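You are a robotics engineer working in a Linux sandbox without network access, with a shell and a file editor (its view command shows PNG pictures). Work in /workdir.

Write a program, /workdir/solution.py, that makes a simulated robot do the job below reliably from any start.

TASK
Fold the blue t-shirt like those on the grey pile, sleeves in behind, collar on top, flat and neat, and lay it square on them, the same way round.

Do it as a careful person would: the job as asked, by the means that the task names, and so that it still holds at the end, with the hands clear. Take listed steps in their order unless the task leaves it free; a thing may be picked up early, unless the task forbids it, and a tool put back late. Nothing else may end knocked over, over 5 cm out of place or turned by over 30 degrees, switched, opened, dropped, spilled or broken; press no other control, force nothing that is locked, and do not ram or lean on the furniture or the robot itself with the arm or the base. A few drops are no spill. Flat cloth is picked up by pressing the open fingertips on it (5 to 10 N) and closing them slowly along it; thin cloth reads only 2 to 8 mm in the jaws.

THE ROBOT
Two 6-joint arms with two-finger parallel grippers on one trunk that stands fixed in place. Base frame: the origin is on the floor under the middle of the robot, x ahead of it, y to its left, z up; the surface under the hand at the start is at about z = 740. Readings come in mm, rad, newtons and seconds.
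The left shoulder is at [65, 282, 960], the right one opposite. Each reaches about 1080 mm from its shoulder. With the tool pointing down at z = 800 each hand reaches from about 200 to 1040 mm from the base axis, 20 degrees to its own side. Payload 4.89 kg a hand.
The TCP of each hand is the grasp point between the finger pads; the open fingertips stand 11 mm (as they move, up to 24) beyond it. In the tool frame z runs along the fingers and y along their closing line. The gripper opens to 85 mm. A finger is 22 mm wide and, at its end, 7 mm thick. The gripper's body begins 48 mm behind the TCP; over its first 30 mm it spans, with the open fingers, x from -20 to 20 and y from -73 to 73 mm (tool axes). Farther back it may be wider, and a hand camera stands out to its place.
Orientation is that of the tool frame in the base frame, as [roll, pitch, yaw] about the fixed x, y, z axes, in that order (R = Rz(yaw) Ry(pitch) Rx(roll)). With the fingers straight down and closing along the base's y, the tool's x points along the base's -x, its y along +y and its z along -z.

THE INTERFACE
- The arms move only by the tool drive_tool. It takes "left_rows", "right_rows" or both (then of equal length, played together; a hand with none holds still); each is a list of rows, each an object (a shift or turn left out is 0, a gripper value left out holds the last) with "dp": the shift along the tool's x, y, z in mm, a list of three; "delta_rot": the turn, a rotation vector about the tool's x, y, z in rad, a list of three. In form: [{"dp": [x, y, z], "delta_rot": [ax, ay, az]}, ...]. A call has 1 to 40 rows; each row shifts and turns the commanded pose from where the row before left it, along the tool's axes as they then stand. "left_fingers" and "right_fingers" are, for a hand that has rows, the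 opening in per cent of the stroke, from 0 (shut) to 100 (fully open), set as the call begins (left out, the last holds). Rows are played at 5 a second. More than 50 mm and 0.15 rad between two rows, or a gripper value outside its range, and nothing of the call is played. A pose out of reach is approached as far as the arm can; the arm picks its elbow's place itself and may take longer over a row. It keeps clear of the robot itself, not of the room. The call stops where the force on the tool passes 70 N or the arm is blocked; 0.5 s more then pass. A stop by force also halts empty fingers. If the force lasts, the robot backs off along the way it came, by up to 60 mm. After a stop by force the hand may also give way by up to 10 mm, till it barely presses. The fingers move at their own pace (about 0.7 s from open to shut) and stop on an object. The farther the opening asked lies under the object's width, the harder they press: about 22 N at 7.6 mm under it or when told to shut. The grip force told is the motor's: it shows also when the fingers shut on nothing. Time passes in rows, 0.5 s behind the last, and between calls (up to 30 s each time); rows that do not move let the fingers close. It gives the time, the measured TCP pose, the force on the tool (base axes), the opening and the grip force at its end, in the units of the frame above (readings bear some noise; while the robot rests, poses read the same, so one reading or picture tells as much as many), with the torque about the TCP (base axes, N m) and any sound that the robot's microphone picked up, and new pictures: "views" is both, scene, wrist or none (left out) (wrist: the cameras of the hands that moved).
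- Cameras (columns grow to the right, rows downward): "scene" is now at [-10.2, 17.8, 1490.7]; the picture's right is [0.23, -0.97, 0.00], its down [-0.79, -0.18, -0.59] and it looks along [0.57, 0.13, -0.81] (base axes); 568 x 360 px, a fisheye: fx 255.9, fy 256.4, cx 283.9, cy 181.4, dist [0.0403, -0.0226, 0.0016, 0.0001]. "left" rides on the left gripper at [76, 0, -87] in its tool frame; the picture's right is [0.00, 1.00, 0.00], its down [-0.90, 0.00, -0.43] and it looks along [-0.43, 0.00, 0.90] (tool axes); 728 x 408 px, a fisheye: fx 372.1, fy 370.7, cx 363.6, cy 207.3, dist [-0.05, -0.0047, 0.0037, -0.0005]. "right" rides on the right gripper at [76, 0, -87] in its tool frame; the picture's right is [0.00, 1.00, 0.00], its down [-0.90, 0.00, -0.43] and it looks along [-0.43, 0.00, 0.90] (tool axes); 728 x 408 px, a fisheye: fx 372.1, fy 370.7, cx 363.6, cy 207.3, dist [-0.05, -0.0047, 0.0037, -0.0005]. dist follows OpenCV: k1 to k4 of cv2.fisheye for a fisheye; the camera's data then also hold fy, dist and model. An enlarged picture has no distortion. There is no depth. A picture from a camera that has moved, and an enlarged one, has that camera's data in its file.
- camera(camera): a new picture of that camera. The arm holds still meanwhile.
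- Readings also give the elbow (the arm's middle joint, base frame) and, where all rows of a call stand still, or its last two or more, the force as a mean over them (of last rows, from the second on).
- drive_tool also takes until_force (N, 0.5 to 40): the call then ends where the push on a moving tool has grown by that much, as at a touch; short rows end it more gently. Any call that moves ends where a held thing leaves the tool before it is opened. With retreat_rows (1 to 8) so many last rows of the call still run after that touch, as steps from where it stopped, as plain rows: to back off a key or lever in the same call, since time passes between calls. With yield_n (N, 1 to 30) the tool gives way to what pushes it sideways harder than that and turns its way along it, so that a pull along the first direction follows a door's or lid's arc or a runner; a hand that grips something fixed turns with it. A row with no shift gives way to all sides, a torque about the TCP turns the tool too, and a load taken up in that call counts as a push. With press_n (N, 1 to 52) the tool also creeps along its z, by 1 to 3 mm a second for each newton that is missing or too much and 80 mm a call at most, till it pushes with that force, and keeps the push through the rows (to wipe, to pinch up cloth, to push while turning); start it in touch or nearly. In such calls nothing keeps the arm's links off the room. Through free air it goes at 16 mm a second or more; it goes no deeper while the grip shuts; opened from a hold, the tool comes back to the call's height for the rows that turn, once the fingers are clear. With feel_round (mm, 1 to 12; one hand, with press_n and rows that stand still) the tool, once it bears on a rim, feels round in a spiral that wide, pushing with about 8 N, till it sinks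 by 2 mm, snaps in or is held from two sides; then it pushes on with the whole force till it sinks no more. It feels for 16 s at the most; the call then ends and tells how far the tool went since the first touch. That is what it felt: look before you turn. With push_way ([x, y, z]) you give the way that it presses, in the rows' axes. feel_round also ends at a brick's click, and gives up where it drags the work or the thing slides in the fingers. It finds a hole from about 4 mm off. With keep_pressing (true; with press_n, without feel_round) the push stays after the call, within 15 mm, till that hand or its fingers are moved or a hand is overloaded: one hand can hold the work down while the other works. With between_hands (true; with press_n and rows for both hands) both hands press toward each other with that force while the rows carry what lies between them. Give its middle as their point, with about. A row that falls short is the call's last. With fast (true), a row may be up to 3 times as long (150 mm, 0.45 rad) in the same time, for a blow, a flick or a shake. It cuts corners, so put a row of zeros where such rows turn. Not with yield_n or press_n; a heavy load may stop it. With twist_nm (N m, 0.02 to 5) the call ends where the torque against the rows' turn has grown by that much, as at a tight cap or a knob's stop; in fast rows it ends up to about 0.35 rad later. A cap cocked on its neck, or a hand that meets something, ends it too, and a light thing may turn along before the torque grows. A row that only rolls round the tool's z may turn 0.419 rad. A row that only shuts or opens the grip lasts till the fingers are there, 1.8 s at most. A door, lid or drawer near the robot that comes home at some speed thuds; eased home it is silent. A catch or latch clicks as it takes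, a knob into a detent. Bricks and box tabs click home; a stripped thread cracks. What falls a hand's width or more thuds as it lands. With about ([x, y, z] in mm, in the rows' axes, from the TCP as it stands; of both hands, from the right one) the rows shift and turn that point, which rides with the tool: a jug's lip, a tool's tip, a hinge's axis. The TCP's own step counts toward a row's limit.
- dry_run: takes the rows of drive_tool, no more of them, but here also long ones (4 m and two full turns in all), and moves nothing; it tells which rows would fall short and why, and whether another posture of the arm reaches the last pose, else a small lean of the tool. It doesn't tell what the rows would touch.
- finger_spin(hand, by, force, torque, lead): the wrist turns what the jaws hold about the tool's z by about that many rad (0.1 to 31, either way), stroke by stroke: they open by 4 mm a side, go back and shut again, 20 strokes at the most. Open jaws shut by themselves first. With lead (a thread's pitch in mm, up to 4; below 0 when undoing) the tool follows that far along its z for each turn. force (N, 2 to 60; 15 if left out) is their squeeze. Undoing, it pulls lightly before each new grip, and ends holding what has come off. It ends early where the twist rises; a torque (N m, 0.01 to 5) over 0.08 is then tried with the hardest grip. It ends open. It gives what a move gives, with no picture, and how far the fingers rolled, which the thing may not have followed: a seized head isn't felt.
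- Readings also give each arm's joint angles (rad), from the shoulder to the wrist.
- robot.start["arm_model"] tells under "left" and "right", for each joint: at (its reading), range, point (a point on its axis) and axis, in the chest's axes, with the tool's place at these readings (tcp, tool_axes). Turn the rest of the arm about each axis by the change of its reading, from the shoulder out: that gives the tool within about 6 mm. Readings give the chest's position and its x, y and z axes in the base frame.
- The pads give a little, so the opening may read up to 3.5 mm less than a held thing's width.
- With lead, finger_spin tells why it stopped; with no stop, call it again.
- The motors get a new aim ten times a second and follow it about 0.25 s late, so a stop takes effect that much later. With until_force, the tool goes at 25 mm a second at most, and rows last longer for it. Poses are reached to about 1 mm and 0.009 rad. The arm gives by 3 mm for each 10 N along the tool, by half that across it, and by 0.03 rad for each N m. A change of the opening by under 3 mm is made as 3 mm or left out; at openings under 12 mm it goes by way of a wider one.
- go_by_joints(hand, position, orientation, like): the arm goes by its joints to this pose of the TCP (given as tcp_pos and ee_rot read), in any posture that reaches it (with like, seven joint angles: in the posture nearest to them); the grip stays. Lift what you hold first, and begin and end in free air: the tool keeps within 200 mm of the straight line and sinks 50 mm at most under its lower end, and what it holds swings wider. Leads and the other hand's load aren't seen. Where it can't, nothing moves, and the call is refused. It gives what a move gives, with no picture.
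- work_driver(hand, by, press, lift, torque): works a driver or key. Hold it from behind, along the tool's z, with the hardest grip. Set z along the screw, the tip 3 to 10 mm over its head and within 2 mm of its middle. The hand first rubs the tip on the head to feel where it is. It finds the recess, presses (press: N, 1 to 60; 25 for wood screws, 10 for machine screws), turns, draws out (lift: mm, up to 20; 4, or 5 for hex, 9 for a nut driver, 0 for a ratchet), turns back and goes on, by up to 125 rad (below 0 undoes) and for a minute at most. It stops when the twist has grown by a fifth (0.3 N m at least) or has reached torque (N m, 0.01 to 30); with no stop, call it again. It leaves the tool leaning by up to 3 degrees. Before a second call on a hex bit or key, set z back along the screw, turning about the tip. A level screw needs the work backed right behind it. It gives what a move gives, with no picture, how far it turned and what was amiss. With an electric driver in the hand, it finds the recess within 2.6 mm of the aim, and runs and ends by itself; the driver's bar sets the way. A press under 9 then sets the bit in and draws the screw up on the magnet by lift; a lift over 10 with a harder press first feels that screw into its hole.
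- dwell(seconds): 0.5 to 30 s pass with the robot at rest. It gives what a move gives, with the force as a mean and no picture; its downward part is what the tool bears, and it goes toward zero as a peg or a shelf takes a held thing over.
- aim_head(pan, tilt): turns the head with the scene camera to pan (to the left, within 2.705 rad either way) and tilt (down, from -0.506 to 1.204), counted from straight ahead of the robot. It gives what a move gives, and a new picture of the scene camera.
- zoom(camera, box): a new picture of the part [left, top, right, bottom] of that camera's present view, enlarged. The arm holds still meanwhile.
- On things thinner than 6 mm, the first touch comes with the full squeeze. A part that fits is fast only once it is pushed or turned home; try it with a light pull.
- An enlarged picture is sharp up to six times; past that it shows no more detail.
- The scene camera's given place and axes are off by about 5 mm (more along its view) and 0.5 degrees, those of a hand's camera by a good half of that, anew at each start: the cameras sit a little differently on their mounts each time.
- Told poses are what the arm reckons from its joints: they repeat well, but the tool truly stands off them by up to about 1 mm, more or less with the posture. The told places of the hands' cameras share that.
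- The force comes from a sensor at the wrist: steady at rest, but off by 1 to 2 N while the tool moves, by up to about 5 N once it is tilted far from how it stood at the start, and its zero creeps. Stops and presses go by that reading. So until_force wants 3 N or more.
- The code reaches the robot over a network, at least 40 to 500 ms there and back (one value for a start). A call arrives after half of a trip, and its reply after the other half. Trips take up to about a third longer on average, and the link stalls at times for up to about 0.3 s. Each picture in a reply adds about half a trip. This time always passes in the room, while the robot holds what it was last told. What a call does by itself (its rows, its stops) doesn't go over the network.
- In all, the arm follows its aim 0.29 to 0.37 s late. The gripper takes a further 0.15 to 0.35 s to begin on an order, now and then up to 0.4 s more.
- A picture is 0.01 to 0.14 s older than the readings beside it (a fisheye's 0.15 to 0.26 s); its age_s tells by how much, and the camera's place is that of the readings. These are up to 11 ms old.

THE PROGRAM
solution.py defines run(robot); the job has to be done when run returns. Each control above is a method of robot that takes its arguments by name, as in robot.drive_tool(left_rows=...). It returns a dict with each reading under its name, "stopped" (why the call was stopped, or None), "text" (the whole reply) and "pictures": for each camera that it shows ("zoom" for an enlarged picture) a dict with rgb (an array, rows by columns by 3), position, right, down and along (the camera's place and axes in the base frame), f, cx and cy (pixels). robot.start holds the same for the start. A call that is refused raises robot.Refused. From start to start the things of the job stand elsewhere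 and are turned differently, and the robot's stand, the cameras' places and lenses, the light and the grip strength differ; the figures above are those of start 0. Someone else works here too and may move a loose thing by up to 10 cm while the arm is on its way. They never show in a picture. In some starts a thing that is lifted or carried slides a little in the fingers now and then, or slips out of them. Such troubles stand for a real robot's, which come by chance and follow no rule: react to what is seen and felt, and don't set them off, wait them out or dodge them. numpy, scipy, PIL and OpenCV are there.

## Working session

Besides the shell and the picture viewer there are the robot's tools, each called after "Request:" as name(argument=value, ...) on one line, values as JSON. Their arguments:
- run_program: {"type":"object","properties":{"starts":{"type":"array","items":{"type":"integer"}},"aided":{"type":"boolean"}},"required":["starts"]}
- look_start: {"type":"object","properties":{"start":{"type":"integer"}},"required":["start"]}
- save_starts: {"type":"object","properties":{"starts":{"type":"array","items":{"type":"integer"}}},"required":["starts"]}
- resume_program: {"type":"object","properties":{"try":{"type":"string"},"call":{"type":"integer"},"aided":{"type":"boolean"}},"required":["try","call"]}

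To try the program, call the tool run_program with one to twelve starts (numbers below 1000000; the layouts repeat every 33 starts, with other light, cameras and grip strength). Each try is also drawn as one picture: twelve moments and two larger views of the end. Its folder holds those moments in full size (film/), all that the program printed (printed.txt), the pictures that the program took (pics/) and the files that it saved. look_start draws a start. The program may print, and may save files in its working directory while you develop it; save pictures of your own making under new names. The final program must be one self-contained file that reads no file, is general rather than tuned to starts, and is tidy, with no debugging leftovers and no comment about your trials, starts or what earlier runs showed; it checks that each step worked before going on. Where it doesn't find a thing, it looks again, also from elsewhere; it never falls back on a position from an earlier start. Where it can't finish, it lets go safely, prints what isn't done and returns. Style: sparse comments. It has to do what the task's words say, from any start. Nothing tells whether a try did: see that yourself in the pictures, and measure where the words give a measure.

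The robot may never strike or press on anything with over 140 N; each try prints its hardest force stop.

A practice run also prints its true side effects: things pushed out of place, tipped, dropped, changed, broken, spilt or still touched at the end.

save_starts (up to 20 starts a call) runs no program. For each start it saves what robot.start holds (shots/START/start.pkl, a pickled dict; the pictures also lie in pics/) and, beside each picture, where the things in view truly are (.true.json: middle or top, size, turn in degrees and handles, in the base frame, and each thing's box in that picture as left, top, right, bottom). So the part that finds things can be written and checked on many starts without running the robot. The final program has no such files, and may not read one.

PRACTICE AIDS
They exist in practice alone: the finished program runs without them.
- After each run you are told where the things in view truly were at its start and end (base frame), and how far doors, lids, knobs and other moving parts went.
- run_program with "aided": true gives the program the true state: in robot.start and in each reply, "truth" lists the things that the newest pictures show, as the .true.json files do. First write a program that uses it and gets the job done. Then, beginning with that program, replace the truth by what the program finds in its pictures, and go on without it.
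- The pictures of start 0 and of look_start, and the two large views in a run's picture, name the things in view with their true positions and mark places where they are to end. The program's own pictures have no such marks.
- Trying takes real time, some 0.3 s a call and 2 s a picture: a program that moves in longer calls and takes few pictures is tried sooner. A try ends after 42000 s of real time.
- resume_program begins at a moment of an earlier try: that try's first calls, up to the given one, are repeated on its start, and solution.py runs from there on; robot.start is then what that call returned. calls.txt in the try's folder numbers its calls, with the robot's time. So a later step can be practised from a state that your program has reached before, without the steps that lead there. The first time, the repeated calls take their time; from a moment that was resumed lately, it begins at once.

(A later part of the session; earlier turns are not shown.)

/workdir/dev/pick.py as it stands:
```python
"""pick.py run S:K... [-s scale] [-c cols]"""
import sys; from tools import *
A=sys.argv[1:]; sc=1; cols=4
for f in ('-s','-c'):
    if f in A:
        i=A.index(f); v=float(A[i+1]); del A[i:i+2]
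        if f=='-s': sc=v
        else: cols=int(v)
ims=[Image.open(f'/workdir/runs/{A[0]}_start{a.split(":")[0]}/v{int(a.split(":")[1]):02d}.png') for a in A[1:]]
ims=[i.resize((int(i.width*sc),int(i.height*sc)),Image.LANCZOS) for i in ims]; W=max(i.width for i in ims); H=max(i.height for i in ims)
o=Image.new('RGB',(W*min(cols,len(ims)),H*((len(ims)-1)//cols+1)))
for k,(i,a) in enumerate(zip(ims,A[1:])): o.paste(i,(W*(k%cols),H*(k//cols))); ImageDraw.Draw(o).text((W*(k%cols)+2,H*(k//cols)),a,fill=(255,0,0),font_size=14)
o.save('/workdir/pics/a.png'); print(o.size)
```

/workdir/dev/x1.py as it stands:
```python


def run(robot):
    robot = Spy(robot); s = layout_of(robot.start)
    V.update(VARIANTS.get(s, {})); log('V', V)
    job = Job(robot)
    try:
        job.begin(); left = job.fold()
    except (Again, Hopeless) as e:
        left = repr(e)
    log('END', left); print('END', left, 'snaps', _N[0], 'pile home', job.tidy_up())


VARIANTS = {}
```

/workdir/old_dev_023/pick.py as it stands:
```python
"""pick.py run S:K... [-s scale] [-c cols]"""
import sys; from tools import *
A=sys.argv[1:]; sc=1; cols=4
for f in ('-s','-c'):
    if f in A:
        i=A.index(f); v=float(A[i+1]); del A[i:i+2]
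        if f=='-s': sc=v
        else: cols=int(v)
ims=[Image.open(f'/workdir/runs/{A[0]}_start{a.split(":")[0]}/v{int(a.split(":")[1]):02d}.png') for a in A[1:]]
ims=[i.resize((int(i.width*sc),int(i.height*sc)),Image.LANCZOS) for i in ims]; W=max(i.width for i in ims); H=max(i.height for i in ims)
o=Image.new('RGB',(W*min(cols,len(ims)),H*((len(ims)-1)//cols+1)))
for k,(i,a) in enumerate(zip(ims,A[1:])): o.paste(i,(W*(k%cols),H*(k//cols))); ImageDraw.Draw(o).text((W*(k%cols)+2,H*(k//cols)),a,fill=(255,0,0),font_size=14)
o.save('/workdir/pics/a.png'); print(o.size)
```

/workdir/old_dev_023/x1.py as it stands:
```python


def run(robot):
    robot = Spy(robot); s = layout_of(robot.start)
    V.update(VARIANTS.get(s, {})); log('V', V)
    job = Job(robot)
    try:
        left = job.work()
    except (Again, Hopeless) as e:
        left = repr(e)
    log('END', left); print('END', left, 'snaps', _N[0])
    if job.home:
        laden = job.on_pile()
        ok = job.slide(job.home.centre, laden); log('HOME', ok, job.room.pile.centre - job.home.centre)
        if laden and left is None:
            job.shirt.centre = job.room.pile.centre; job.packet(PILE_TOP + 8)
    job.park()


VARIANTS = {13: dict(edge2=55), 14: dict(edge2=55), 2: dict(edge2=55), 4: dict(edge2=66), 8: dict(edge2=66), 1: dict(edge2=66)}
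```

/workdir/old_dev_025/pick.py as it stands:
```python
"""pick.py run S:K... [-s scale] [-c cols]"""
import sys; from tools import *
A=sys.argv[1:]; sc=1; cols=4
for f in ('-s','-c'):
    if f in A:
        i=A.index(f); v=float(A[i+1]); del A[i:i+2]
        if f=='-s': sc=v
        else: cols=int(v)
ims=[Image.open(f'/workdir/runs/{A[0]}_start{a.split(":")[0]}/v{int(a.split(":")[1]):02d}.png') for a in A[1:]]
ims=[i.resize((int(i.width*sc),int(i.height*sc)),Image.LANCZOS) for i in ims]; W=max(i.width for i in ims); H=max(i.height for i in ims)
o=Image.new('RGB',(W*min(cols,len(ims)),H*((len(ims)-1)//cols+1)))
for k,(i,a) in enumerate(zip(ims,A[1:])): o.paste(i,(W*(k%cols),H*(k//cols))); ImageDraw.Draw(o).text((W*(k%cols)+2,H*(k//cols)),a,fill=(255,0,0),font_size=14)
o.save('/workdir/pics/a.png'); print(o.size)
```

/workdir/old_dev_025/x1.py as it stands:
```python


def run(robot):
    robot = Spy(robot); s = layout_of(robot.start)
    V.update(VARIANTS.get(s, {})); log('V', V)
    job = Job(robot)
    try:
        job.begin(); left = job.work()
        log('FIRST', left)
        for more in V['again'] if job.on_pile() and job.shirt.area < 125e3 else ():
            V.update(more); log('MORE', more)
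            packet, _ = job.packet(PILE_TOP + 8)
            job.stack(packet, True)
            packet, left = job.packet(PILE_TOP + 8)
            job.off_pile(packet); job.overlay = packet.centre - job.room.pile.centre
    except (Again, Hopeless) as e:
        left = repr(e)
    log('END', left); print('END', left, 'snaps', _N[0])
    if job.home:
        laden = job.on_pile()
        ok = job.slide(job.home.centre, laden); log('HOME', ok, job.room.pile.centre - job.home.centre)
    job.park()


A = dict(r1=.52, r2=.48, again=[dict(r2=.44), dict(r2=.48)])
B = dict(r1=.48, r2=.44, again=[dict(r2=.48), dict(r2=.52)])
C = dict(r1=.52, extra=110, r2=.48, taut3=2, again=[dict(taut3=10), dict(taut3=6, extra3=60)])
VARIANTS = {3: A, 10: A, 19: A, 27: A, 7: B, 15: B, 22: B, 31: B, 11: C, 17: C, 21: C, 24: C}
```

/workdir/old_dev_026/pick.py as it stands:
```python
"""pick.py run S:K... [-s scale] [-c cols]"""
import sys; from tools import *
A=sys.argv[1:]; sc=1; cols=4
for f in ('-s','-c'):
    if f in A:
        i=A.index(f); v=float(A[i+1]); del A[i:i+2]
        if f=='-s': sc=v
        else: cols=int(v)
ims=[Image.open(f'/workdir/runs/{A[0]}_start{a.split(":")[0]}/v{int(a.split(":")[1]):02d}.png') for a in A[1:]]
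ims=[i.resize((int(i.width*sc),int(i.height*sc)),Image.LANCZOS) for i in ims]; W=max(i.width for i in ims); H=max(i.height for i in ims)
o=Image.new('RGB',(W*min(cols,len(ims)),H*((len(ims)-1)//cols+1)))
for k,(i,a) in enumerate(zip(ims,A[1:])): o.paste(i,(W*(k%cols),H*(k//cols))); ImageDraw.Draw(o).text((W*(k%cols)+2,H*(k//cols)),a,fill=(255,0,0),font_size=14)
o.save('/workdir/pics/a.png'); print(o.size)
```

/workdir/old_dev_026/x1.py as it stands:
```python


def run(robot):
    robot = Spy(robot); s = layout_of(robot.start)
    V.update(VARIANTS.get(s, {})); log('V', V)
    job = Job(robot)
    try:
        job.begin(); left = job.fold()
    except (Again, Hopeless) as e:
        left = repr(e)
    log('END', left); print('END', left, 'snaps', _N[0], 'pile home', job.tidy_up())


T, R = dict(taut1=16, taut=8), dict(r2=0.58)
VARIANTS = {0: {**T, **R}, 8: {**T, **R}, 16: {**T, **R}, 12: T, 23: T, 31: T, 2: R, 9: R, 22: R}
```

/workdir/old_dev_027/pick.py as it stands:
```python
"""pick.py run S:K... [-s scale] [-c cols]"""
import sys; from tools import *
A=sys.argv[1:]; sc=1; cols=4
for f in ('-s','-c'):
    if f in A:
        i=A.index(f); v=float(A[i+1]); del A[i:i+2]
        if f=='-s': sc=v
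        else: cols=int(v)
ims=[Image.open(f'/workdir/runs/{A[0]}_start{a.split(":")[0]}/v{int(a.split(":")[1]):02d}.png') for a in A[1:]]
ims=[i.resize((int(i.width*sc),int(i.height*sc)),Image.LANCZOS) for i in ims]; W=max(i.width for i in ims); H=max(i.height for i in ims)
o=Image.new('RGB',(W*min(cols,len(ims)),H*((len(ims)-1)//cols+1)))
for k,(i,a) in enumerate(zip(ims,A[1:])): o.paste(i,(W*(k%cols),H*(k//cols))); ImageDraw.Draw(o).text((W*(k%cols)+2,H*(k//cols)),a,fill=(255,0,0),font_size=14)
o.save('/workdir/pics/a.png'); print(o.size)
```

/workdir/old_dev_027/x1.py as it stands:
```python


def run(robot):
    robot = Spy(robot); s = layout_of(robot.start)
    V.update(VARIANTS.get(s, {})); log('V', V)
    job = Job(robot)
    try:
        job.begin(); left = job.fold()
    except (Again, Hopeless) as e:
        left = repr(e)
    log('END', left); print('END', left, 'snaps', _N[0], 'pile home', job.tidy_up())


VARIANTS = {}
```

```bash
cd /workdir && for s in 16 2 22 23 8; do echo -n "$s "; grep -m1 "^V " runs/026_start$s/log.txt | sed "s/'//g" | grep -o "r1.*" | cut -c1-200; grep "carry\|held" runs/026_start$s/log.txt | cut -c1-200; done; cat old_dev_026/x1.py | tail -5; for s in 67 69 70 71 72 79 84 91 94 96 97 98; do echo $s; grep "carry\|held" runs/027_start$s/log.txt | paste - - | sed 's/  */ /g' | cut -c1-220; done
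```

```text
16 r1: 0.52, r2: 0.58, taut3: 6, extra3: 30, open2: 75.0, taut2: 6, extra: 30, down2: 200, peel: (250, 150, 50, -100), tab: 28, open3: 60.0, thin: 4.8}
   carry [531.  98.] [665.  96.] [661. 100.] [0.94 0.35] 250 [0. 0.] [-0.4  0. ] [0.1 0. ] [0.4 0.5] [0. 0.] [0.2 0.4]
   held 7.8 6.8
   carry [492. 115.] [537. -25.] [ 644. -246.] [0.92 0.39] 250 [0. 0.] [-0.  0.] [0.7 0.3] [0.2 0.1] [0. 0.] [-0.  0.]
   held 12.1 7.1
2 r1: 0.52, r2: 0.58, taut3: 6, extra3: 30, open2: 75.0, taut2: 6, extra: 30, down2: 200, peel: (250, 150, 50, -100), tab: 28, open3: 60.0, thin: 4.8}
   carry [616. 165.] [486. 163.] [541. 160.] [ 1.   -0.07] 250 [-0.1 -0. ] [0.2 0. ] [-0.  -0.1] [0.2 0.2] [-0.  -0.1] [0.2 0.2]
   held 6.8 6.8
   carry [394. 237.] [380.  99.] [ 563. -226.] [ 1.   -0.02] 250 [-0.  -0.1] [0.  0.1] [ 0.5 -0.1] [0.  0.1] [ 0.1 -0.1] [0.  0.1]
   held 8.4 7.7
22 r1: 0.52, r2: 0.58, taut3: 6, extra3: 30, open2: 75.0, taut2: 6, extra: 30, down2: 200, peel: (250, 150, 50, -100), tab: 28, open3: 60.0, thin: 4.8}
   carry [775. 228.] [647. 230.] [627. 140.] [1.   0.01] 250 [0. 0.] [ 0.5 -0. ] [0.1 0. ] [0.3 0.5] [-0.  0.] [0.3 0.5]
   held 6.8 6.8
   carry [476. 210.] [472.  61.] [ 631. -194.] [1.   0.05] 250 [0. 0.] [0.  0.1] [0.7 0. ] [0.1 0.1] [-0.  0.] [0.1 0.1]
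   held 10.0 6.8
23 r1: 0.52, r2: 0.48, taut3: 6, extra3: 30, open2: 75.0, taut2: 6, extra: 30, down2: 200, peel: (250, 150, 50, -100), tab: 28, open3: 60.0, thin: 4.8}
   carry [682. 150.] [550. 152.] [570. 140.] [ 1.   -0.01] 250 [-0.1  0. ] [ 0.2 -0. ] [-0.  -0.1] [0.2 0.2] [-0.  -0.1] [0.2 0.2]
   held 8.2 6.8
   carry [422. 217.] [417.  92.] [ 588. -222.] [1.   0.04] 250 [ 0. -0.] [0. 0.] [0.7 0. ] [-0.  0.] [0. 0.] [-0.  0.]
   held 10.5 6.8
8 r1: 0.52, r2: 0.58, taut3: 6, extra3: 30, open2: 75.0, taut2: 6, extra: 30, down2: 200, peel: (250, 150, 50, -100), tab: 28, open3: 60.0, thin: 4.8}
   carry [615. 116.] [482. 110.] [551. 200.] [ 1. -0.] 250 [-0.1 -0. ] [0.2 0. ] [-0.  -0.1] [0.2 0.2] [-0.  -0.1] [0.2 0.2]
   held 7.6 7.2
   carry [399. 282.] [394. 129.] [ 512. -118.] [1.   0.05] 250 [-0.  -0.1] [0. 0.] [ 0.1 -0.1] [-0.  0.] [ 0.1 -0.1] [-0.  0.]
   held 10.8 12.4
    log('END', left); print('END', left, 'snaps', _N[0], 'pile home', job.tidy_up())


T, R = dict(taut1=16, taut=8), dict(r2=0.58)
VARIANTS = {0: {**T, **R}, 8: {**T, **R}, 16: {**T, **R}, 12: T, 23: T, 31: T, 2: R, 9: R, 22: R}
67
 carry [ 503. -373.] [ 641. -369.] [368. 100.] [0. 1.] 250 [0.2 0. ] [-0.1 -0. ] [0.2 0.3] [-0.1 0.2] [0.2 0.2] [-0.1 0.1]	 held 7.1 7.7
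 carry [291. -53.] [444. -62.] [ 504. -346.] [0.99 0.14] 250 [0. 0.] [-0.2 0. ] [0.7 0.1] [-0. 0.2] [0. 0.] [-0. 0.2]	 held 6.8 8.0
 carry [ 550. -299.] [ 420. -316.] [368. 20.] [0. 1.] 150 [ 0. -0.] [0. 0.] [0. 0.] [-0. 0.] [ 0. -0.2] [0. 0.1]	 held 7.7 9.2
 carry [ 300. -139.] [ 447. -141.] [ 501. -338.] [0.99 0.16] 250 [0. 0.] [-0.4 0. ] [0.7 0.1] [-0.2 0.3] [0. 0.] [-0.2 0.3]	 held 7.1 9.5
69
 carry [834. 337.] [694. 340.] [731. 160.] [1. 0.03] 250 [0. 0.] [ 0.6 -0. ] [0.4 0. ] [0.6 0.6] [-0. 0.] [0.5 0.6]	 held 6.8 7.2
 carry [571. 228.] [573. 74.] [ 622. -159.] [1. 0.07] 250 [ 0. -0.1] [-0. 0.] [ 0.4 -0.1] [0.1 0. ] [ 0.1 -0.1] [-0. 0.]	 held 6.8 10.4
 carry [748. 317.] [614. 320.] [731. 160.] [1. 0.03] 250 [-0.1 0. ] [ 0.2 -0. ] [ 0.4 -0.1] [0.8 0.3] [ 0.1 -0.1] [0.2 0.2]	 held 6.8 7.5
 carry [572. 235.] [573. 79.] [ 622. -159.] [1. 0.02] 250 [ 0. -0.1] [-0. 0.] [ 0.5 -0.1] [0.1 0. ] [ 0.1 -0.1] [-0. 0.]	 held 6.8 7.2
70
 carry [793. 122.] [661. 127.] [657. 220.] [ 1. -0.03] 250 [-0.1 0. ] [ 0.2 -0. ] [ 0.1 -0.1] [0.6 0.2] [ 0.1 -0.1] [0.2 0.2]	 held 7.2 7.6
 carry [507. 306.] [498. 149.] [664. -98.] [1. 0.03] 250 [-0. -0.1] [0. 0.] [ 0.5 -0.1] [0.3 0. ] [ 0.1 -0.1] [-0. 0.]	 held 8.8 7.6
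 carry [555. 84.] [687. 78.] [657. 240.] [ 1. -0.03] 150 [0. 0.] [-0.4 0. ] [ 0.1 -0. ] [0.6 0.3] [ 0. -0.] [0.3 0.4]	 held 8.4 7.2
 carry [504. 315.] [496. 168.] [664. -99.] [1. 0.06] 250 [-0. -0.1] [0. 0.1] [ 0.5 -0.1] [0.3 0.1] [ 0.1 -0.1] [0.1 0.1]	 held 8.0 7.2
71
 carry [915. -27.] [778. -26.] [784. 100.] [ 1. -0.03] 50 [ 0.2 -0.1] [ 0.7 -0. ] [0.7 0.2] [0.6 0.7] [0.2 0.2] [0.5 0.7]	 held 6.4 8.1
 carry [637. 147.] [627. 12.] [ 646. -225.] [1. 0.02] 250 [ 0. -0.] [0. 0.] [0.9 0. ] [0.1 0. ] [0. 0.] [-0. 0.]	 held 6.7 9.2
 carry [820. -16.] [680. -20.] [784. 200.] [ 1. -0.03] 150 [0. 0.] [0.7 0. ] [ 0.6 -0. ] [1. 0.7] [0. 0.] [0.5 0.7]	 held 7.3 8.1
 carry [632. 284.] [628. 128.] [ 651. -108.] [ 1. -0.02] 250 [-0. -0.1] [0. 0.] [ 0.5 -0.1] [ 0.2 -0. ] [ 0.1 -0.1] [0. 0.]	 held 7.6 7.3
72
 carry [638. 196.] [503. 202.] [558. 220.] [1. 0.07] 250 [-0.1 0. ] [ 0.2 -0. ] [ 0. -0.1] [0.4 0.3] [ 0. -0.1] [0.2 0.3]	 held 7.1 7.6
 carry [405. 289.] [413. 136.] [ 507. -109.] [1. 0.09] 250 [ 0. -0.1] [-0. 0.] [ 0. -0.1] [-0. 0.] [ 0. -0.1] [-0. 0.]	 held 8.0 8.8
 carry [453. 193.] [592. 195.] [558. 220.] [1. 0.07] 150 [0. 0.] [-0.2 -0. ] [0. 0.] [0.4 0.3] [0. 0.] [0.2 0.3]	 held 6.9 6.9
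 carry [398. 290.] [418. 135.] [ 515. -102.] [1. 0.08] 250 [ 0. -0.1] [-0. 0.] [ 0. -0.1] [-0. 0.] [ 0. -0.1] [-0. 0.]	 held 10.8 7.6
79
 carry [848. 58.] [711. 56.] [690. 140.] [1. 0.01] 150 [-0.1 -0. ] [0.2 0. ] [ 0.3 -0.1] [0.6 0.2] [ 0.1 -0.1] [0.2 0.2]	 held 7.2 7.2
 carry [543. 217.] [534. 60.] [ 612. -178.] [1. 0.06] 250 [-0. -0.1] [0. 0.] [ 0.4 -0.1] [-0. 0.] [ 0.1 -0.1] [-0. 0.]	 held 9.2 10.4
84
 carry [481. 81.] [611. 79.] [580. 140.] [ 0.99 -0.12] 250 [0. 0.] [-0.4 0. ] [ 0. -0.] [0.1 0.3] [ 0. -0.] [0.1 0.3]	 held 7.0 7.0
 carry [440. 233.] [419. 85.] [ 564. -212.] [ 1. -0.06] 250 [0. 0.] [0. 0.1] [ 0.6 -0. ] [0. 0.1] [0. 0.] [0. 0.1]	 held 9.4 7.4
91
 carry [584. 279.] [452. 272.] [554. 160.] [ 1. -0.09] 250 [-0.2 -0. ] [0.1 0. ] [-0. -0.2] [0.2 0.1] [-0. -0.2] [0.1 0.1]	 held 7.0 6.7
 carry [401. 252.] [395. 98.] [ 569. -189.] [ 1. -0.05] 250 [-0. -0.1] [0. 0.] [ 0.4 -0.1] [0. 0.] [ 0.1 -0.1] [0. 0.]	 held 6.7 8.1
94
 carry [498. 57.] [633. 57.] [616. 40.] [0.93 0.36] 250 [ 0.1 -0. ] [-0.1 0. ] [ 0. -0.1] [0.3 0.3] [ 0. -0.1] [0.1 0.1]	 held 9.1 6.8
 carry [440. 53.] [493. -87.] [ 613. -295.] [0.92 0.4 ] 250 [0. 0.] [-0. 0.1] [0.7 0.3] [0.1 0.2] [0. 0.] [0. 0.1]	 held 8.0 6.8
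96
 carry [879. 280.] [746. 289.] [794. 120.] [ 0.98 -0.21] 250 [0. 0.] [ 0.6 -0. ] [ 0.7 -0.1] [0.7 0.5] [0. 0.] [0.6 0.5]	 held 6.5 8.8
 carry [864. 270.] [740. 278.] [794. 120.] [ 0.98 -0.21] 250 [0. 0.] [ 0.5 -0. ] [ 0.7 -0.1] [0.8 0.3] [0. 0.] [0.5 0.4]	 held 7.6 7.2
 carry [666. 221.] [628. 77.] [ 634. -214.] [ 0.98 -0.21] 250 [0. 0.] [0. 0.1] [ 0.8 -0.2] [0.1 0.1] [0. 0.] [0.1 0.1]	 held 7.9 7.2
 ! stopped in row 6 (left hand): the held thing left the tool; the commanded pose is now the measured one	
97
 carry [ 726. -201.] [ 866. -197.] [767. 100.] [ 0.95 -0.3 ] 250 [0.4 0. ] [0. 0.] [ 0.6 -0.6] [ 0.8 -0.2] [ 0.2 -0.4] [ 0. -0.]	 held 7.2 7.2
 carry [645. 221.] [601. 73.] [ 622. -230.] [ 0.94 -0.34] 250 [-0. -0.1] [0. 0.] [ 0.7 -0.4] [0. 0.] [ 0.1 -0.1] [0. 0.]	 held 8.0 8.0
98
 carry [645. 123.] [509. 125.] [531. 200.] [0.98 0.2 ] 250 [-0.1 0. ] [ 0.2 -0. ] [ 0. -0.1] [0.2 0.3] [ 0. -0.1] [0.1 0.3]	 held 6.6 8.0
 carry [366. 249.] [393. 97.] [ 527. -150.] [0.97 0.26] 250 [0. 0.] [-0. 0.] [0.1 0. ] [-0. 0.] [0. 0.] [-0. 0.]	 held 8.4 9.4
 carry [617. 131.] [481. 126.] [551. 180.] [0.98 0.2 ] 250 [-0.1 -0. ] [0.2 0. ] [ 0. -0.1] [0.3 0.3] [ 0. -0.1] [0.1 0.3]	 held 6.6 7.3
 carry [382. 229.] [405. 72.] [ 523. -152.] [0.97 0.26] 250 [0. 0.] [-0. 0.] [0.1 0. ] [-0. 0.] [0. 0.] [-0. 0.]	 held 7.3 10.8
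```

```bash
cd /workdir && diff <(sed -n '/def cross_line/,/def free_places/p' old_dev_026/job.py) <(sed -n '/def cross_line/,/def free_places/p' dev/job.py); grep -n "^V = " -A1 old_dev_026/xbase.py old_dev_025/xbase.py | cut -c1-250
```

```text
old_dev_026/xbase.py:3:V = dict(press=9.0, stretch=4.0, hem=18, lead=15, taut=3, taut1=4, down=250, end=6, take=np.array([3, 15]), rise=225, open=42.0, steps=16, redo=99, gap=920,
old_dev_026/xbase.py-4-         length=374, r1=0.52, r2=0.48, taut3=6, extra3=30, open2=75.0, taut2=6, extra=30, down2=200, peel=(250, 150, 50, -100), tab=28, open3=60.0, thin=4.8)
--
old_dev_025/xbase.py:3:V = dict(press=9.0, once=True, stretch=4.0, hem=18, lead=15, taut=3, down=250, end=6, take=23, take1=0, rise=225, open=42.0, steps=18, gap=870,
old_dev_025/xbase.py-4-         length=374, r1=0.52, r2=0.48, taut3=6, extra3=30, again=(), open2=75.0, taut2=6, extra=30, down2=200, peel=(250, 150, 50, -100), tab=28, open3=60.0, thin=4.8)
```

```bash
cd /workdir && ls runs/027_start97/film | head -20; python -c "
from PIL import Image
print(Image.open('runs/027_start97/film.png').size)
import glob
for f in sorted(glob.glob('runs/027_start97/film/*'))[-3:]: print(f, Image.open(f).size)
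"; cat dev/held.py | head -30; cat dev/fview.py
```

```text
00_0s.png
01_43s.png
02_93s.png
03_158s.png
04_233s.png
05_325s.png
06_405s.png
07_481s.png
08_576s.png
09_640s.png
10_729s.png
11_788s.png
(1280, 1000)
runs/027_start97/film/09_640s.png (640, 400)
runs/027_start97/film/10_729s.png (640, 400)
runs/027_start97/film/11_788s.png (640, 400)
"""held.py runs: what each spreading step held"""
import sys,re,ast,glob,numpy as np
for run in sys.argv[1:]:
  for d in sorted(glob.glob(f'/workdir/runs/{run}_start*'),key=lambda d:int(d.split('start')[1])):
    out=[];P={};kind='L';span='';hold='';last=''
    for l in open(d+'/log.txt'):
        if l.startswith('#'): P={}; last=l
        m=re.match(r'    (left|right) \[(.*?)\] F .* w (\S+)',l)
        if m: P[m[1]]=(np.array(m[2].split(','),float),float(m[3]))
        if l.startswith('    T ') and P:
            T=np.array(ast.literal_eval(l[6:l.index(' neck')])+[ast.literal_eval(l[l.index('neck')+5:l.index(' open')])])
            H=[p for p,w in P.values() if w<16]
            if H and (not hold or max(p[2] for p in H)>1000) and not span:
                hold='+'.join(f"{'hHsSn'[np.argmin(np.linalg.norm(T-p,axis=1))]}{np.linalg.norm(T-p,axis=1).min():.0f}" for p in H)
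        if l.startswith('   lay 1 '): kind='E'
        if l.startswith('   side'): kind='S'
        if l.startswith('   tuck') or l.startswith('   carry'): kind='T'
        if l.startswith('   span'): span=l.split()[1]
        if l.startswith('AGAIN'): span+='!'
        if l.startswith('   merit'):
            if hold: out.append(f'{kind}({hold}{"/"+span if span else ""}){l.split()[1][1:]}' if kind in 'LE' else kind+l.split()[1][1:])
            kind='L';span='';hold=''
    print(d.split('start')[1],*out)
import sys; A=sys.argv[1:]; sys.argv=['x']; sys.path.insert(0,'/workdir/dev')
from fake import *
V0=dict(S.V); ims=[]
oi=Fake.release
def rel(s):
    G=[s.tip(h) for h in s.grip]; oi(s); s.hist.append((s.poly.copy(),G,s.stage))
Fake.release=rel
for n in A:
    F=Fake(int(n)); F.hist=[]; S.V.update(V0); S.V['steps']=int(os.environ.get('N',5)); S.Job.shows_front=lambda self,p:F.front
    try: S.run(F)
    except Exception as e: print(repr(e))
    im=np.full((300,560,3),255,np.uint8); T=lambda p:np.round(np.c_[280-(np.atleast_2d(p)[:,1]-F.tc)/3,270-(np.atleast_2d(p)[:,0]-F.xe)/3]).astype(np.int32)
    box=lambda a,b,c,d: np.array([[a,c],[b,c],[b,d],[a,d]],float)
    cv2.polylines(im,[T(box(F.xe,F.xe+700,F.tc-800,F.tc+800)),T(box(F.xe+270,F.xe+600,F.tc+510,F.tc+770)),T(spun(FOLD-[174,0],np.radians(F.pile[2]-90))+F.pile[:2])],True,(0,0,0))
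    for k,(p,G,st) in enumerate(F.hist[-3:]):
        c=[(0,170,0),(0,0,255),(255,0,0)][k]; cv2.polylines(im,[T(p)],True,c)
        for g in G: cv2.circle(im,tuple(T(g)[0].tolist()),3,c,-1)
    ims.append(im)
grid(ims,'/workdir/pics/a.png',3,A)
```

View /workdir/runs/027_start98/film.png

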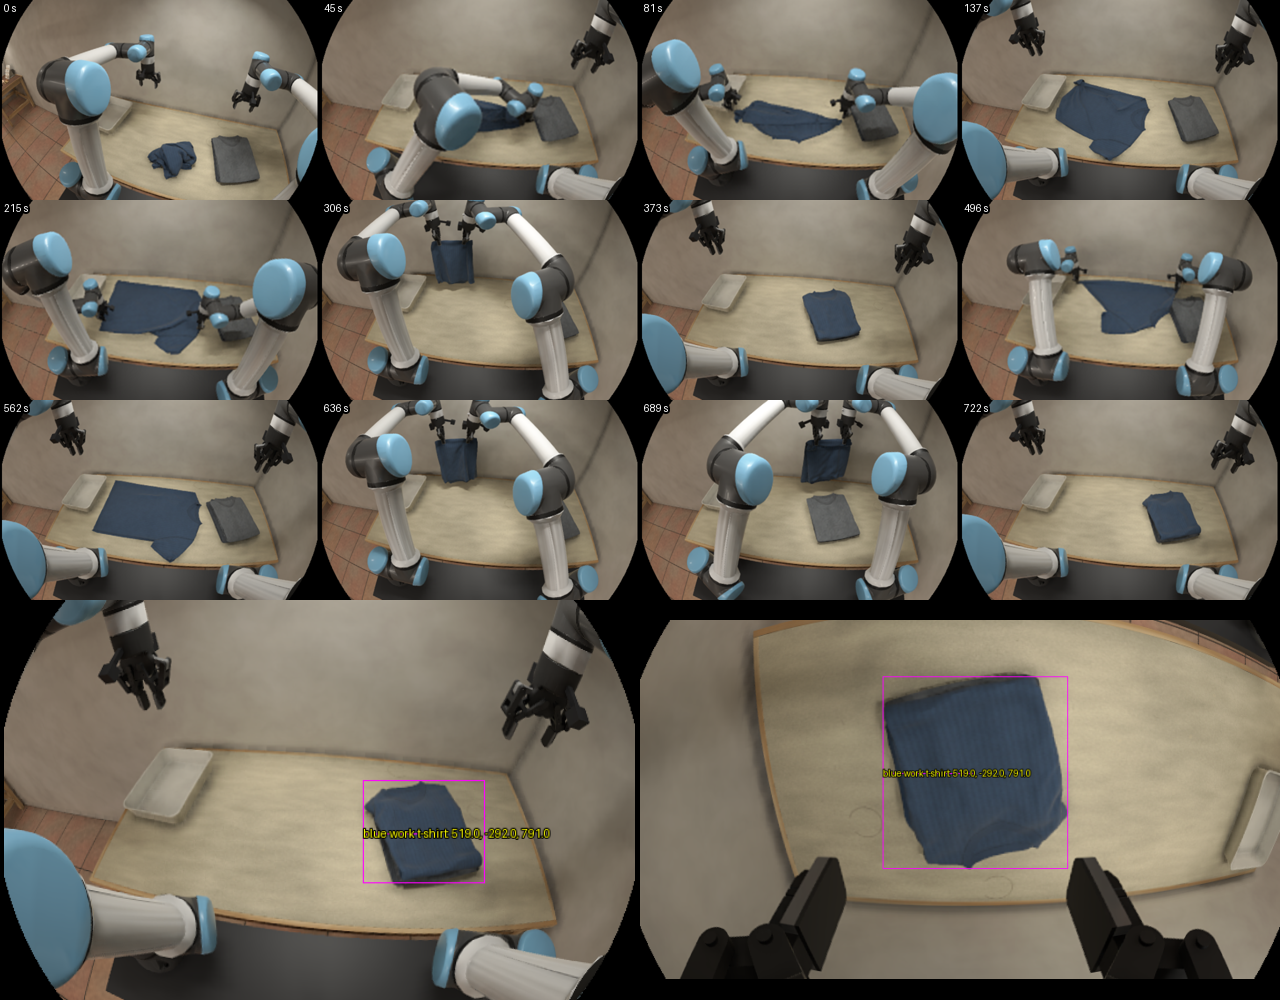

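```bash
cd /workdir && awk '/SNAP 28 fit/{f=1} f' runs/027_start96/log.txt | cut -c1-190 | head -70; cd dev; python pick.py 027 96:26 96:27 96:28 97:5 97:6 97:7 97:8 97:12 97:13 97:14 97:15 97:16 -s 0.7 -c 6
```

```text
SNAP 28 fit error [5.69 4.21]
   merit 0.49 area 253
#275 zoom {'camera': 'scene', 'box': [291, 148, 355, 209]} real 1/12723 clock None
   seam 0.96
   widths 1 [  0   0   0   0   0   0   0   0   0   0   0   0   0   0 140 178] False
   widths -1 [274 331 367 365 334 307 244 241 231 230 229 228 227 227 197 131] False
   side -1 flip False top right going 1.0 [[76.0, 185.0], [668.0, 212.0]]
   lay 1.0 77 [1043.55  545.82] [981.12 -43.16] back 625 lean 0.0 0.0 0.0 0.0 0.0 0.2 0.4 0.4
#276 drive_tool {'left_rows': 7, 'right_rows': 7, 'views': 'wrist', 'right_fingers': 49.41, 'left_fingers': 49.41, 'fast': True} real 4/12726 clock 788.5
    left [897.1, 445.2, 969.7] F [-1.7, -0.2, -0.8] w 42.0 g 0.1
    right [868.6, -64.7, 970.1] F [-1.5, 1.0, 0.5] w 42.0 g 0.2
    T [[871, 471, 742], [577, 500, 747], [661, 55, 742], [1047, 3, 743]] neck [677, -101, 742] open 0.75 top 786.0
   reg [7.03 4.01] 206 0.67
   tip [ 2.66 -0.67]
#277 drive_tool {'left_rows': 2, 'right_rows': 2, 'fast': True} real 2/12728 clock 791.2
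    left [902.2, 445.3, 849.8] F [0.3, 0.2, 0.1] w 42.0 g 0.0
    right [878.3, -55.2, 849.3] F [-1.3, 0.4, 0.6] w 42.0 g 0.0
    T [[871, 471, 742], [577, 500, 747], [661, 55, 742], [1047, 3, 743]] neck [677, -101, 742] open 0.75 top 786.0
#278 drive_tool {'left_rows': 4, 'right_rows': 4, 'until_force': 15} real 54/12783 clock 796.3
    left [901.2, 446.4, 769.9] F [-1.2, 0.3, 0.5] w 42.0 g 0.2
    right [877.2, -55.0, 769.7] F [-0.6, 0.2, 0.5] w 42.0 g 0.1
    T [[871, 471, 741], [577, 500, 747], [661, 55, 742], [1046, 3, 743]] neck [677, -101, 742] open 0.75 top 784.0
#279 drive_tool {'left_rows': 3, 'right_rows': 3, 'press_n': 9.0} real 38/12821 clock 798.0
    left [901.6, 446.5, 767.2] F [-1.5, -2.0, 9.1] w 42.4 g 1.9
    right [877.3, -55.4, 765.0] F [-2.0, -0.2, 9.1] w 42.4 g 0.7
    T [[871, 471, 741], [577, 500, 747], [661, 55, 742], [1046, 3, 743]] neck [677, -101, 742] open 0.75 top 783.0
#280 drive_tool {'left_rows': 4, 'right_rows': 4, 'press_n': 9.0, 'right_fingers': 0, 'left_fingers': 0} real 239/13060 clock 804.5
    left [901.8, 446.8, 769.3] F [-1.8, -0.3, 8.9] w 7.9 g 5.8
    right [878.0, -54.7, 767.1] F [0.1, 0.1, 9.6] w 3.6 g 33.3
    T [[884, 470, 741], [579, 501, 747], [661, 54, 742], [1032, -11, 742]] neck [694, -101, 742] open 0.74 top 777.0
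#281 drive_tool {'left_rows': 2, 'right_rows': 2, 'right_fingers': 0, 'left_fingers': 0} real 43/13104 clock 805.9
    left [901.1, 446.7, 770.0] F [0.0, -0.6, 2.9] w 7.6 g 6.0
    right [877.5, -55.7, 767.3] F [0.1, 0.8, 4.0] w 3.6 g 33.2
    T [[883, 470, 741], [579, 501, 747], [661, 54, 742], [1031, -12, 742]] neck [694, -101, 742] open 0.74 top 777.0
   lay 1.0 77 [1043.55  545.82] [981.12 -43.16] back 625 lean 0.0 0.0 0.0 0.0 0.0 0.2 0.4 0.4
#282 drive_tool {'left_rows': 10, 'right_rows': 10, 'fast': True} real 94/13198 clock 809.9
    left [416.9, 557.2, 1347.6] F [-1.1, -1.0, -0.7] w 7.2 g 4.3
    right [364.1, 79.3, 1345.1] F [-0.8, 0.5, -0.1] w 3.6 g 32.8
    T [[436, 577, 1300], [456, 595, 914], [409, 125, 785], [412, 100, 1171]] neck [340, 19, 1146] open 0.13 top 1343.0
#283 drive_tool {'left_rows': 9, 'right_rows': 9, 'until_force': 4.0} real 62/13260 clock 813.0
    left [422.5, 612.8, 1349.5] F [-0.2, -0.3, -0.3] w 0.0 g 17.0
    right [359.9, 23.4, 1346.8] F [-0.9, 0.0, -0.6] w 3.6 g 33.1
    ! stopped in row 6 (left hand): the held thing left the tool; the commanded pose is now the measured one
    T [[273, -184, 799], [263, -365, 753], [298, -266, 890], [411, -22, 1190]] neck [313, -2, 1157] open 0.18 top 1341.0
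AGAIN the shirt slipped from the fingers
#284 drive_tool {'right_rows': 4, 'until_force': 15, 'fast': True} real 140/13404 clock 818.9
    right [358.7, 22.8, 880.3] F [-0.5, 0.2, -0.9] w 3.6 g 32.5
    T [[386, 94, 271], [301, 9, 124], [359, -31, 319], [409, 48, 710]] neck [289, -22, 693] open 0.08 top 875.0
#285 drive_tool {'left_rows': 10, 'right_rows': 10, 'views': 'scene', 'right_fingers': 70.59, 'fast': True} real 101/13504 clock 822.2
    left [419.6, 378.9, 1270.3] F [-0.7, 0.2, 0.0] w 0.0 g 16.8
    right [379.6, -329.5, 1269.6] F [-1.1, 0.7, 0.4] w 60.0 g 0.2
    T [[392, 91, 1], [291, 10, 1], [385, -65, 4], [413, 54, 79]] neck [341, -42, 37] open 0.11 top 147.0
#286 aim_head {'pan': 0.44, 'tilt': 0.87} real 8/13512 clock 823.9
#287 aim_head {'pan': 0.0, 'tilt': 0.87} real 2/13514 clock 825.7
#288 aim_head {'pan': -0.6, 'tilt': 0.87} real 2/13517 clock 827.6
#289 aim_head {'pan': 0.6, 'tilt': 0.87} real 2/13519 clock 830.0
END Hopeless('the blue shirt or the table was not found')
   push right [-0. 86.] lean [-0.1  -0.49]
#290 drive_tool {'left_rows': 1} real 2/13521 clock 832.3
    left [419.5, 379.1, 1270.2] F [-0.4, -0.6, -0.2] w 0.0 g 17.2
    T [[392, 91, 1], [291, 10, 1], [385, -65, 4], [413, 54, 79]] neck [341, -42, 37] open 0.11 top 147.0
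#291 drive_tool {'right_rows': 6, 'right_fingers': 100, 'fast': True} real 2/13523 clock 834.8
    right [853.1, -491.3, 904.5] F [-1.0, 1.1, -0.1] w 85.2 g 0.1
    T [[392, 91, 1], [291, 10, 1], [385, -65, 4], [413, 54, 79]] neck [341, -42, 37] open 0.11 top 147.0
#292 drive_tool {'right_rows': 2, 'fast': True} real 1/13524 clock 836.2
    right [854.0, -492.6, 807.4] F [-1.0, 0.7, -0.5] w 85.2 g 0.1
    T [[392, 91, 1], [291, 10, 1], [385, -65, 4], [413, 54, 79]] neck [341, -42, 37] open 0.11 top 147.0
#293 drive_tool {'right_rows': 3, 'until_force': 15} real 2/13527 clock 839.0
    right [854.4, -492.6, 762.3] F [-0.8, 0.8, -0.2] w 85.2 g 0.1
    T [[392, 91, 1], [291, 10, 1], [385, -65, 4], [413, 54, 79]] neck [341, -42, 37] open 0.11 top 147.0
(1962, 450)
```

View /workdir/pics/a.png

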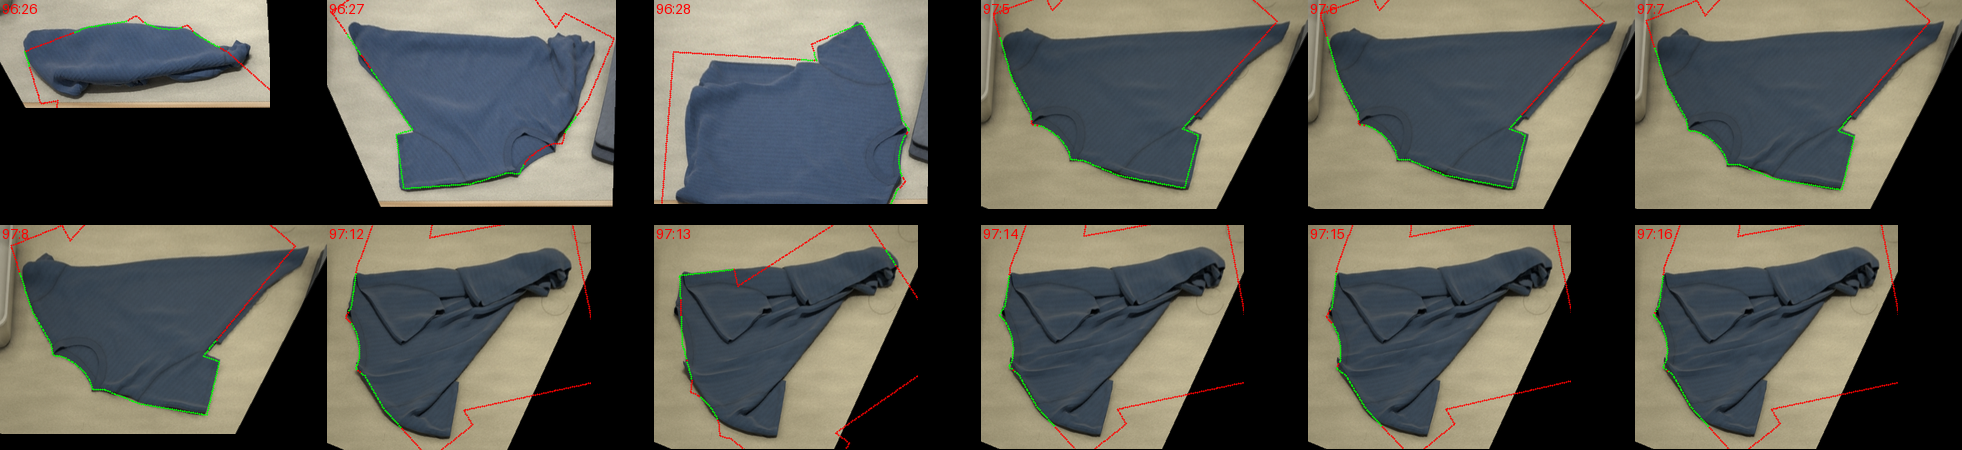

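```bash
cd /workdir && cat dev/gf.py && python dev/gf.py 027 | cut -c1-400
```

```text
import sys,re,glob,collections
rows=[]
for d in sorted(glob.glob(f'/workdir/runs/{sys.argv[1]}_start*')):
    cur={}
    for l in open(d+'/log.txt'):
        if l.startswith('#'): head=l; shut="_fingers': 0" in l; rel=('_fingers' in l and not shut)
        m=re.match(r'    (left|right) \[(.*?)\] F \[(.*?)\] w (\S+) g (\S+)',l)
        if m:
            h=m[1]
            if f"'{h}_fingers': 0" in head or (h in cur and f"'{h}_fingers'" not in head): cur.setdefault(h,[d.split('start')[1],head.split()[0]]).append(f"{float(m[4]):.1f}/{float(m[5]):.0f}")
            elif h in cur: rows.append(cur.pop(h))
g=lambda r,k: float(r[2+k].split('/')[1])
low=[r for r in rows if len(r)>4 and min(g(r,k) for k in range(1,len(r)-2))<12]
print(len(rows),len(low),'slips',sum(any(x.startswith('0.0') for x in r[2:]) for r in rows))
for r in low[:45]: print(*r)
print(); 
for r in rows[5:14]: print(*r)
445 125 slips 3
67 #31 5.6/5 5.6/4 5.6/4 5.6/4 5.6/4
67 #44 4.4/9 4.1/7 3.6/7 4.1/7 3.6/6
67 #67 4.8/7 4.8/7 4.8/6 4.4/5 4.4/5
67 #90 4.8/8 4.8/7 4.4/6 4.8/7
67 #90 4.1/5 4.1/5 4.1/5 4.1/5
67 #101 7.7/12 7.1/12 7.1/10 7.1/12
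67 #146 7.7/7 6.5/4 3.6/34
67 #164 5.6/6 5.6/5 5.6/6 5.6/5 5.6/6
67 #217 4.1/8 3.6/7 3.6/7 3.2/6
67 #228 5.3/4 4.8/4 3.6/33 3.6/34
67 #251 4.8/6 4.4/5 4.4/5 4.4/6
67 #251 4.8/9 4.4/7 4.4/7 4.8/7
69 #21 6.4/7 6.0/5 3.6/38
69 #30 6.8/10 6.4/10 6.4/9 6.4/9 6.4/9
69 #42 4.4/7 4.0/6 4.0/5 4.0/6 4.0/6
69 #54 4.4/5 4.4/5 4.4/4 4.4/4 4.4/4
69 #142 8.5/9 6.4/9 6.0/8
69 #172 4.8/9 4.4/9 4.4/7 4.4/8 4.4/8
69 #184 6.4/6 6.0/4 3.2/38 3.2/38
69 #195 4.8/7 4.8/6 4.4/5 4.4/5
70 #38 6.4/8 6.0/8 6.0/8 6.0/8 6.0/8
70 #51 5.2/8 4.8/7 4.4/6 4.4/6 4.8/6
70 #63 4.4/8 4.0/6 4.0/7 4.0/7 3.6/6
70 #75 4.0/9 4.0/9 3.6/8 3.6/8
70 #86 4.0/8 4.0/7 3.6/6 4.0/7
70 #86 4.8/8 4.4/6 4.4/6 4.8/7
70 #152 5.6/6 5.2/5 5.2/6
70 #203 6.4/9 6.4/10 6.0/8 6.0/9 6.0/8
70 #203 4.0/4 3.6/3 2.4/31 2.4/31 2.4/31
70 #228 4.8/10 4.4/9 4.4/8 4.4/9
70 #239 4.4/8 4.0/8 4.0/8 4.0/8
70 #239 6.8/7 6.0/4 4.0/30 4.0/31
71 #18 6.4/13 6.4/11 4.5/36
71 #27 5.3/6 5.3/6 2.5/36
71 #80 5.9/7 5.3/5 3.6/36 3.6/36
71 #80 5.3/6 5.3/5 4.8/4 4.8/4
71 #175 4.5/10 3.9/10 3.9/8
71 #184 4.8/5 4.8/5 4.5/5 4.8/5 4.5/5
71 #219 5.6/5 5.3/4 3.6/36 3.6/36 3.1/36
71 #231 5.9/5 5.6/4 3.6/36 3.6/36 3.6/36
71 #243 5.6/5 5.3/4 3.1/36 3.1/36
71 #254 3.6/11 3.6/10 3.6/9 3.6/10
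72 #42 6.9/11 6.4/10 4.8/22 4.3/22 4.8/22
72 #54 3.6/7 3.6/7 3.2/6 3.2/5 3.2/6
72 #54 5.6/5 4.3/2 3.2/22 3.2/22 3.2/22

67 #44 3.6/33 3.6/34 3.6/33 3.6/34 3.6/34
67 #56 3.6/34 3.6/34 3.6/34 3.6/34
67 #56 6.0/4 2.4/34 2.4/34 2.4/34
67 #67 4.8/7 4.8/7 4.8/6 4.4/5 4.4/5
67 #67 2.0/33 2.0/34 2.0/34 2.0/34 2.0/34
67 #79 7.1/4 3.2/33 3.2/33 3.2/33
67 #79 6.0/4 3.6/34 3.6/34 3.6/34
67 #90 4.8/8 4.8/7 4.4/6 4.8/7
67 #90 4.1/5 4.1/5 4.1/5 4.1/5
```

```bash
cd /workdir && awk '/SNAP 5 fit/{f=1} /SNAP 8 fit/{f=0} f' runs/027_start97/log.txt | grep -v "^    T\|widths\|zoom" | cut -c1-170 | head -70
```

```text
SNAP 5 fit error [0. 0.]
   merit 0.57 area 221
   seam 2.18
   side -1 flip False top left going -1.0 [[81.0, 185.0], [668.0, 212.0]]
   lay -1.0 116 [544.38 103.54] [ 552.66 -484.44] back 475 lean 1.2 1.0 1.2 1.0 0.0 0.0 0.0 0.0
#44 drive_tool {'left_rows': 8, 'right_rows': 8, 'views': 'wrist', 'left_fingers': 49.41, 'right_fingers': 49.41, 'fast': True} real 4/2793 clock 111.5
    left [676.5, -126.1, 972.1] F [-0.4, 0.4, -0.3] w 41.6 g 0.1
    right [1055.3, -583.5, 967.0] F [-1.4, 0.6, 0.1] w 42.4 g 0.1
   reg [-14.93  -0.18] 219 0.79
AGAIN the shirt is not where it was seen
#45 drive_tool {'left_rows': 7, 'right_rows': 7, 'views': 'scene', 'fast': True} real 3/2796 clock 115.3
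    left [421.7, 380.2, 1270.2] F [-0.5, 1.2, -0.1] w 41.6 g 0.0
    right [379.7, -331.8, 1268.8] F [0.0, 0.5, 0.6] w 42.4 g 0.1
SNAP 6 look error [0. 0.]
   expected None [741.3   64.99] -0.7379843790862468
SNAP 6 fit error [0. 0.]
   merit 0.57 area 221
   seam 2.23
   side -1 flip False top left going -1.0 [[81.0, 185.0], [668.0, 212.0]]
   lay -1.0 116 [544.39 103.43] [ 552.65 -484.33] back 445 lean 1.0 0.9 1.0 0.9 0.0 0.0 0.0 0.0
#48 drive_tool {'left_rows': 8, 'right_rows': 8, 'views': 'wrist', 'left_fingers': 49.41, 'right_fingers': 49.41, 'fast': True} real 4/2803 clock 120.3
    left [675.5, -126.2, 975.2] F [0.0, -0.3, -0.9] w 41.6 g 0.1
    right [1055.5, -582.2, 966.9] F [-1.8, 0.3, 0.5] w 42.4 g 0.1
   reg [-15.96   0.06] 220 0.85
#49 drive_tool {'left_rows': 2, 'right_rows': 2, 'fast': True} real 2/2805 clock 122.9
    left [660.9, -126.8, 848.0] F [0.0, 0.3, -0.1] w 41.6 g 0.0
    right [1055.8, -583.6, 850.1] F [-1.8, 0.4, 0.1] w 42.4 g 0.0
#50 drive_tool {'left_rows': 4, 'right_rows': 4, 'until_force': 15} real 39/2844 clock 127.0
    left [661.3, -125.7, 770.0] F [0.1, 1.3, -0.2] w 41.6 g 0.0
    right [1056.1, -584.5, 772.0] F [-2.0, 0.6, 1.0] w 42.4 g 0.1
#51 drive_tool {'left_rows': 3, 'right_rows': 3, 'press_n': 9.0} real 77/2920 clock 128.6
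    left [661.2, -126.1, 764.2] F [-1.5, 2.6, 9.0] w 42.4 g 0.1
    right [1059.3, -586.9, 768.2] F [-1.7, 0.6, 0.6] w 42.4 g 0.1
#52 drive_tool {'left_rows': 3, 'right_rows': 3, 'press_n': 9.0} real 72/2993 clock 130.2
    left [661.2, -126.0, 764.2] F [-1.1, 2.0, 8.3] w 42.0 g 0.2
    right [1060.8, -589.6, 764.2] F [-2.2, 1.6, 1.9] w 42.4 g 0.0
#53 drive_tool {'left_rows': 3, 'right_rows': 3, 'press_n': 9.0} real 52/3045 clock 131.7
    left [661.0, -126.0, 764.3] F [0.4, 1.0, 9.1] w 42.0 g 1.1
    right [1062.8, -590.5, 764.1] F [-2.9, 2.9, 5.1] w 42.4 g 0.4
#54 drive_tool {'left_rows': 4, 'right_rows': 4, 'press_n': 9.0, 'left_fingers': 0, 'right_fingers': 0} real 87/3132 clock 134.1
    left [661.8, -127.2, 766.1] F [0.7, 1.0, 10.0] w 3.6 g 20.2
    right [1061.4, -592.3, 765.4] F [-5.0, -0.7, 8.8] w 0.0 g 15.4
AGAIN the shirt slipped from the fingers
#55 drive_tool {'left_rows': 12, 'right_rows': 12, 'views': 'scene', 'right_fingers': 70.59, 'left_fingers': 70.59, 'fast': True} real 95/3227 clock 139.5
    left [423.0, 379.0, 1266.7] F [-0.1, 1.0, -0.6] w 59.6 g 0.0
    right [381.6, -332.9, 1266.3] F [0.1, 0.5, 0.0] w 59.6 g 0.1
SNAP 7 look error [-15.96   0.06]
   expected None [709.91  58.49] -0.7123973542388877
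SNAP 7 fit error [-15.96   0.06]
   merit 0.59 area 222
   seam 2.54
   side -1 flip False top left going -1.0 [[82.0, 185.0], [668.0, 212.0]]
   lay -1.0 117 [544.42  92.91] [ 552.62 -493.81] back 475 lean 1.2 1.1 1.2 1.1 0.0 0.0 0.0 0.0
#58 drive_tool {'left_rows': 8, 'right_rows': 8, 'views': 'wrist', 'left_fingers': 49.41, 'right_fingers': 49.41, 'fast': True} real 4/3233 clock 144.6
    left [652.4, -135.0, 975.7] F [-0.5, 0.6, 0.0] w 41.6 g 0.1
    right [1034.6, -576.7, 969.4] F [-0.9, 0.7, 0.7] w 41.6 g 0.1
   reg [1.96 1.2 ] 216 0.82
AGAIN the shirt is not where it was seen
#59 drive_tool {'left_rows': 7, 'right_rows': 7, 'views': 'scene', 'fast': True} real 3/3236 clock 148.3
    left [421.0, 380.6, 1270.7] F [-0.1, 0.1, -0.3] w 41.6 g 0.1
    right [379.8, -331.4, 1268.9] F [-0.4, 0.3, -0.2] w 41.6 g 0.1
SNAP 8 look error [-15.96   0.06]
   expected None [709.82  58.45] -0.7128631699147344
```

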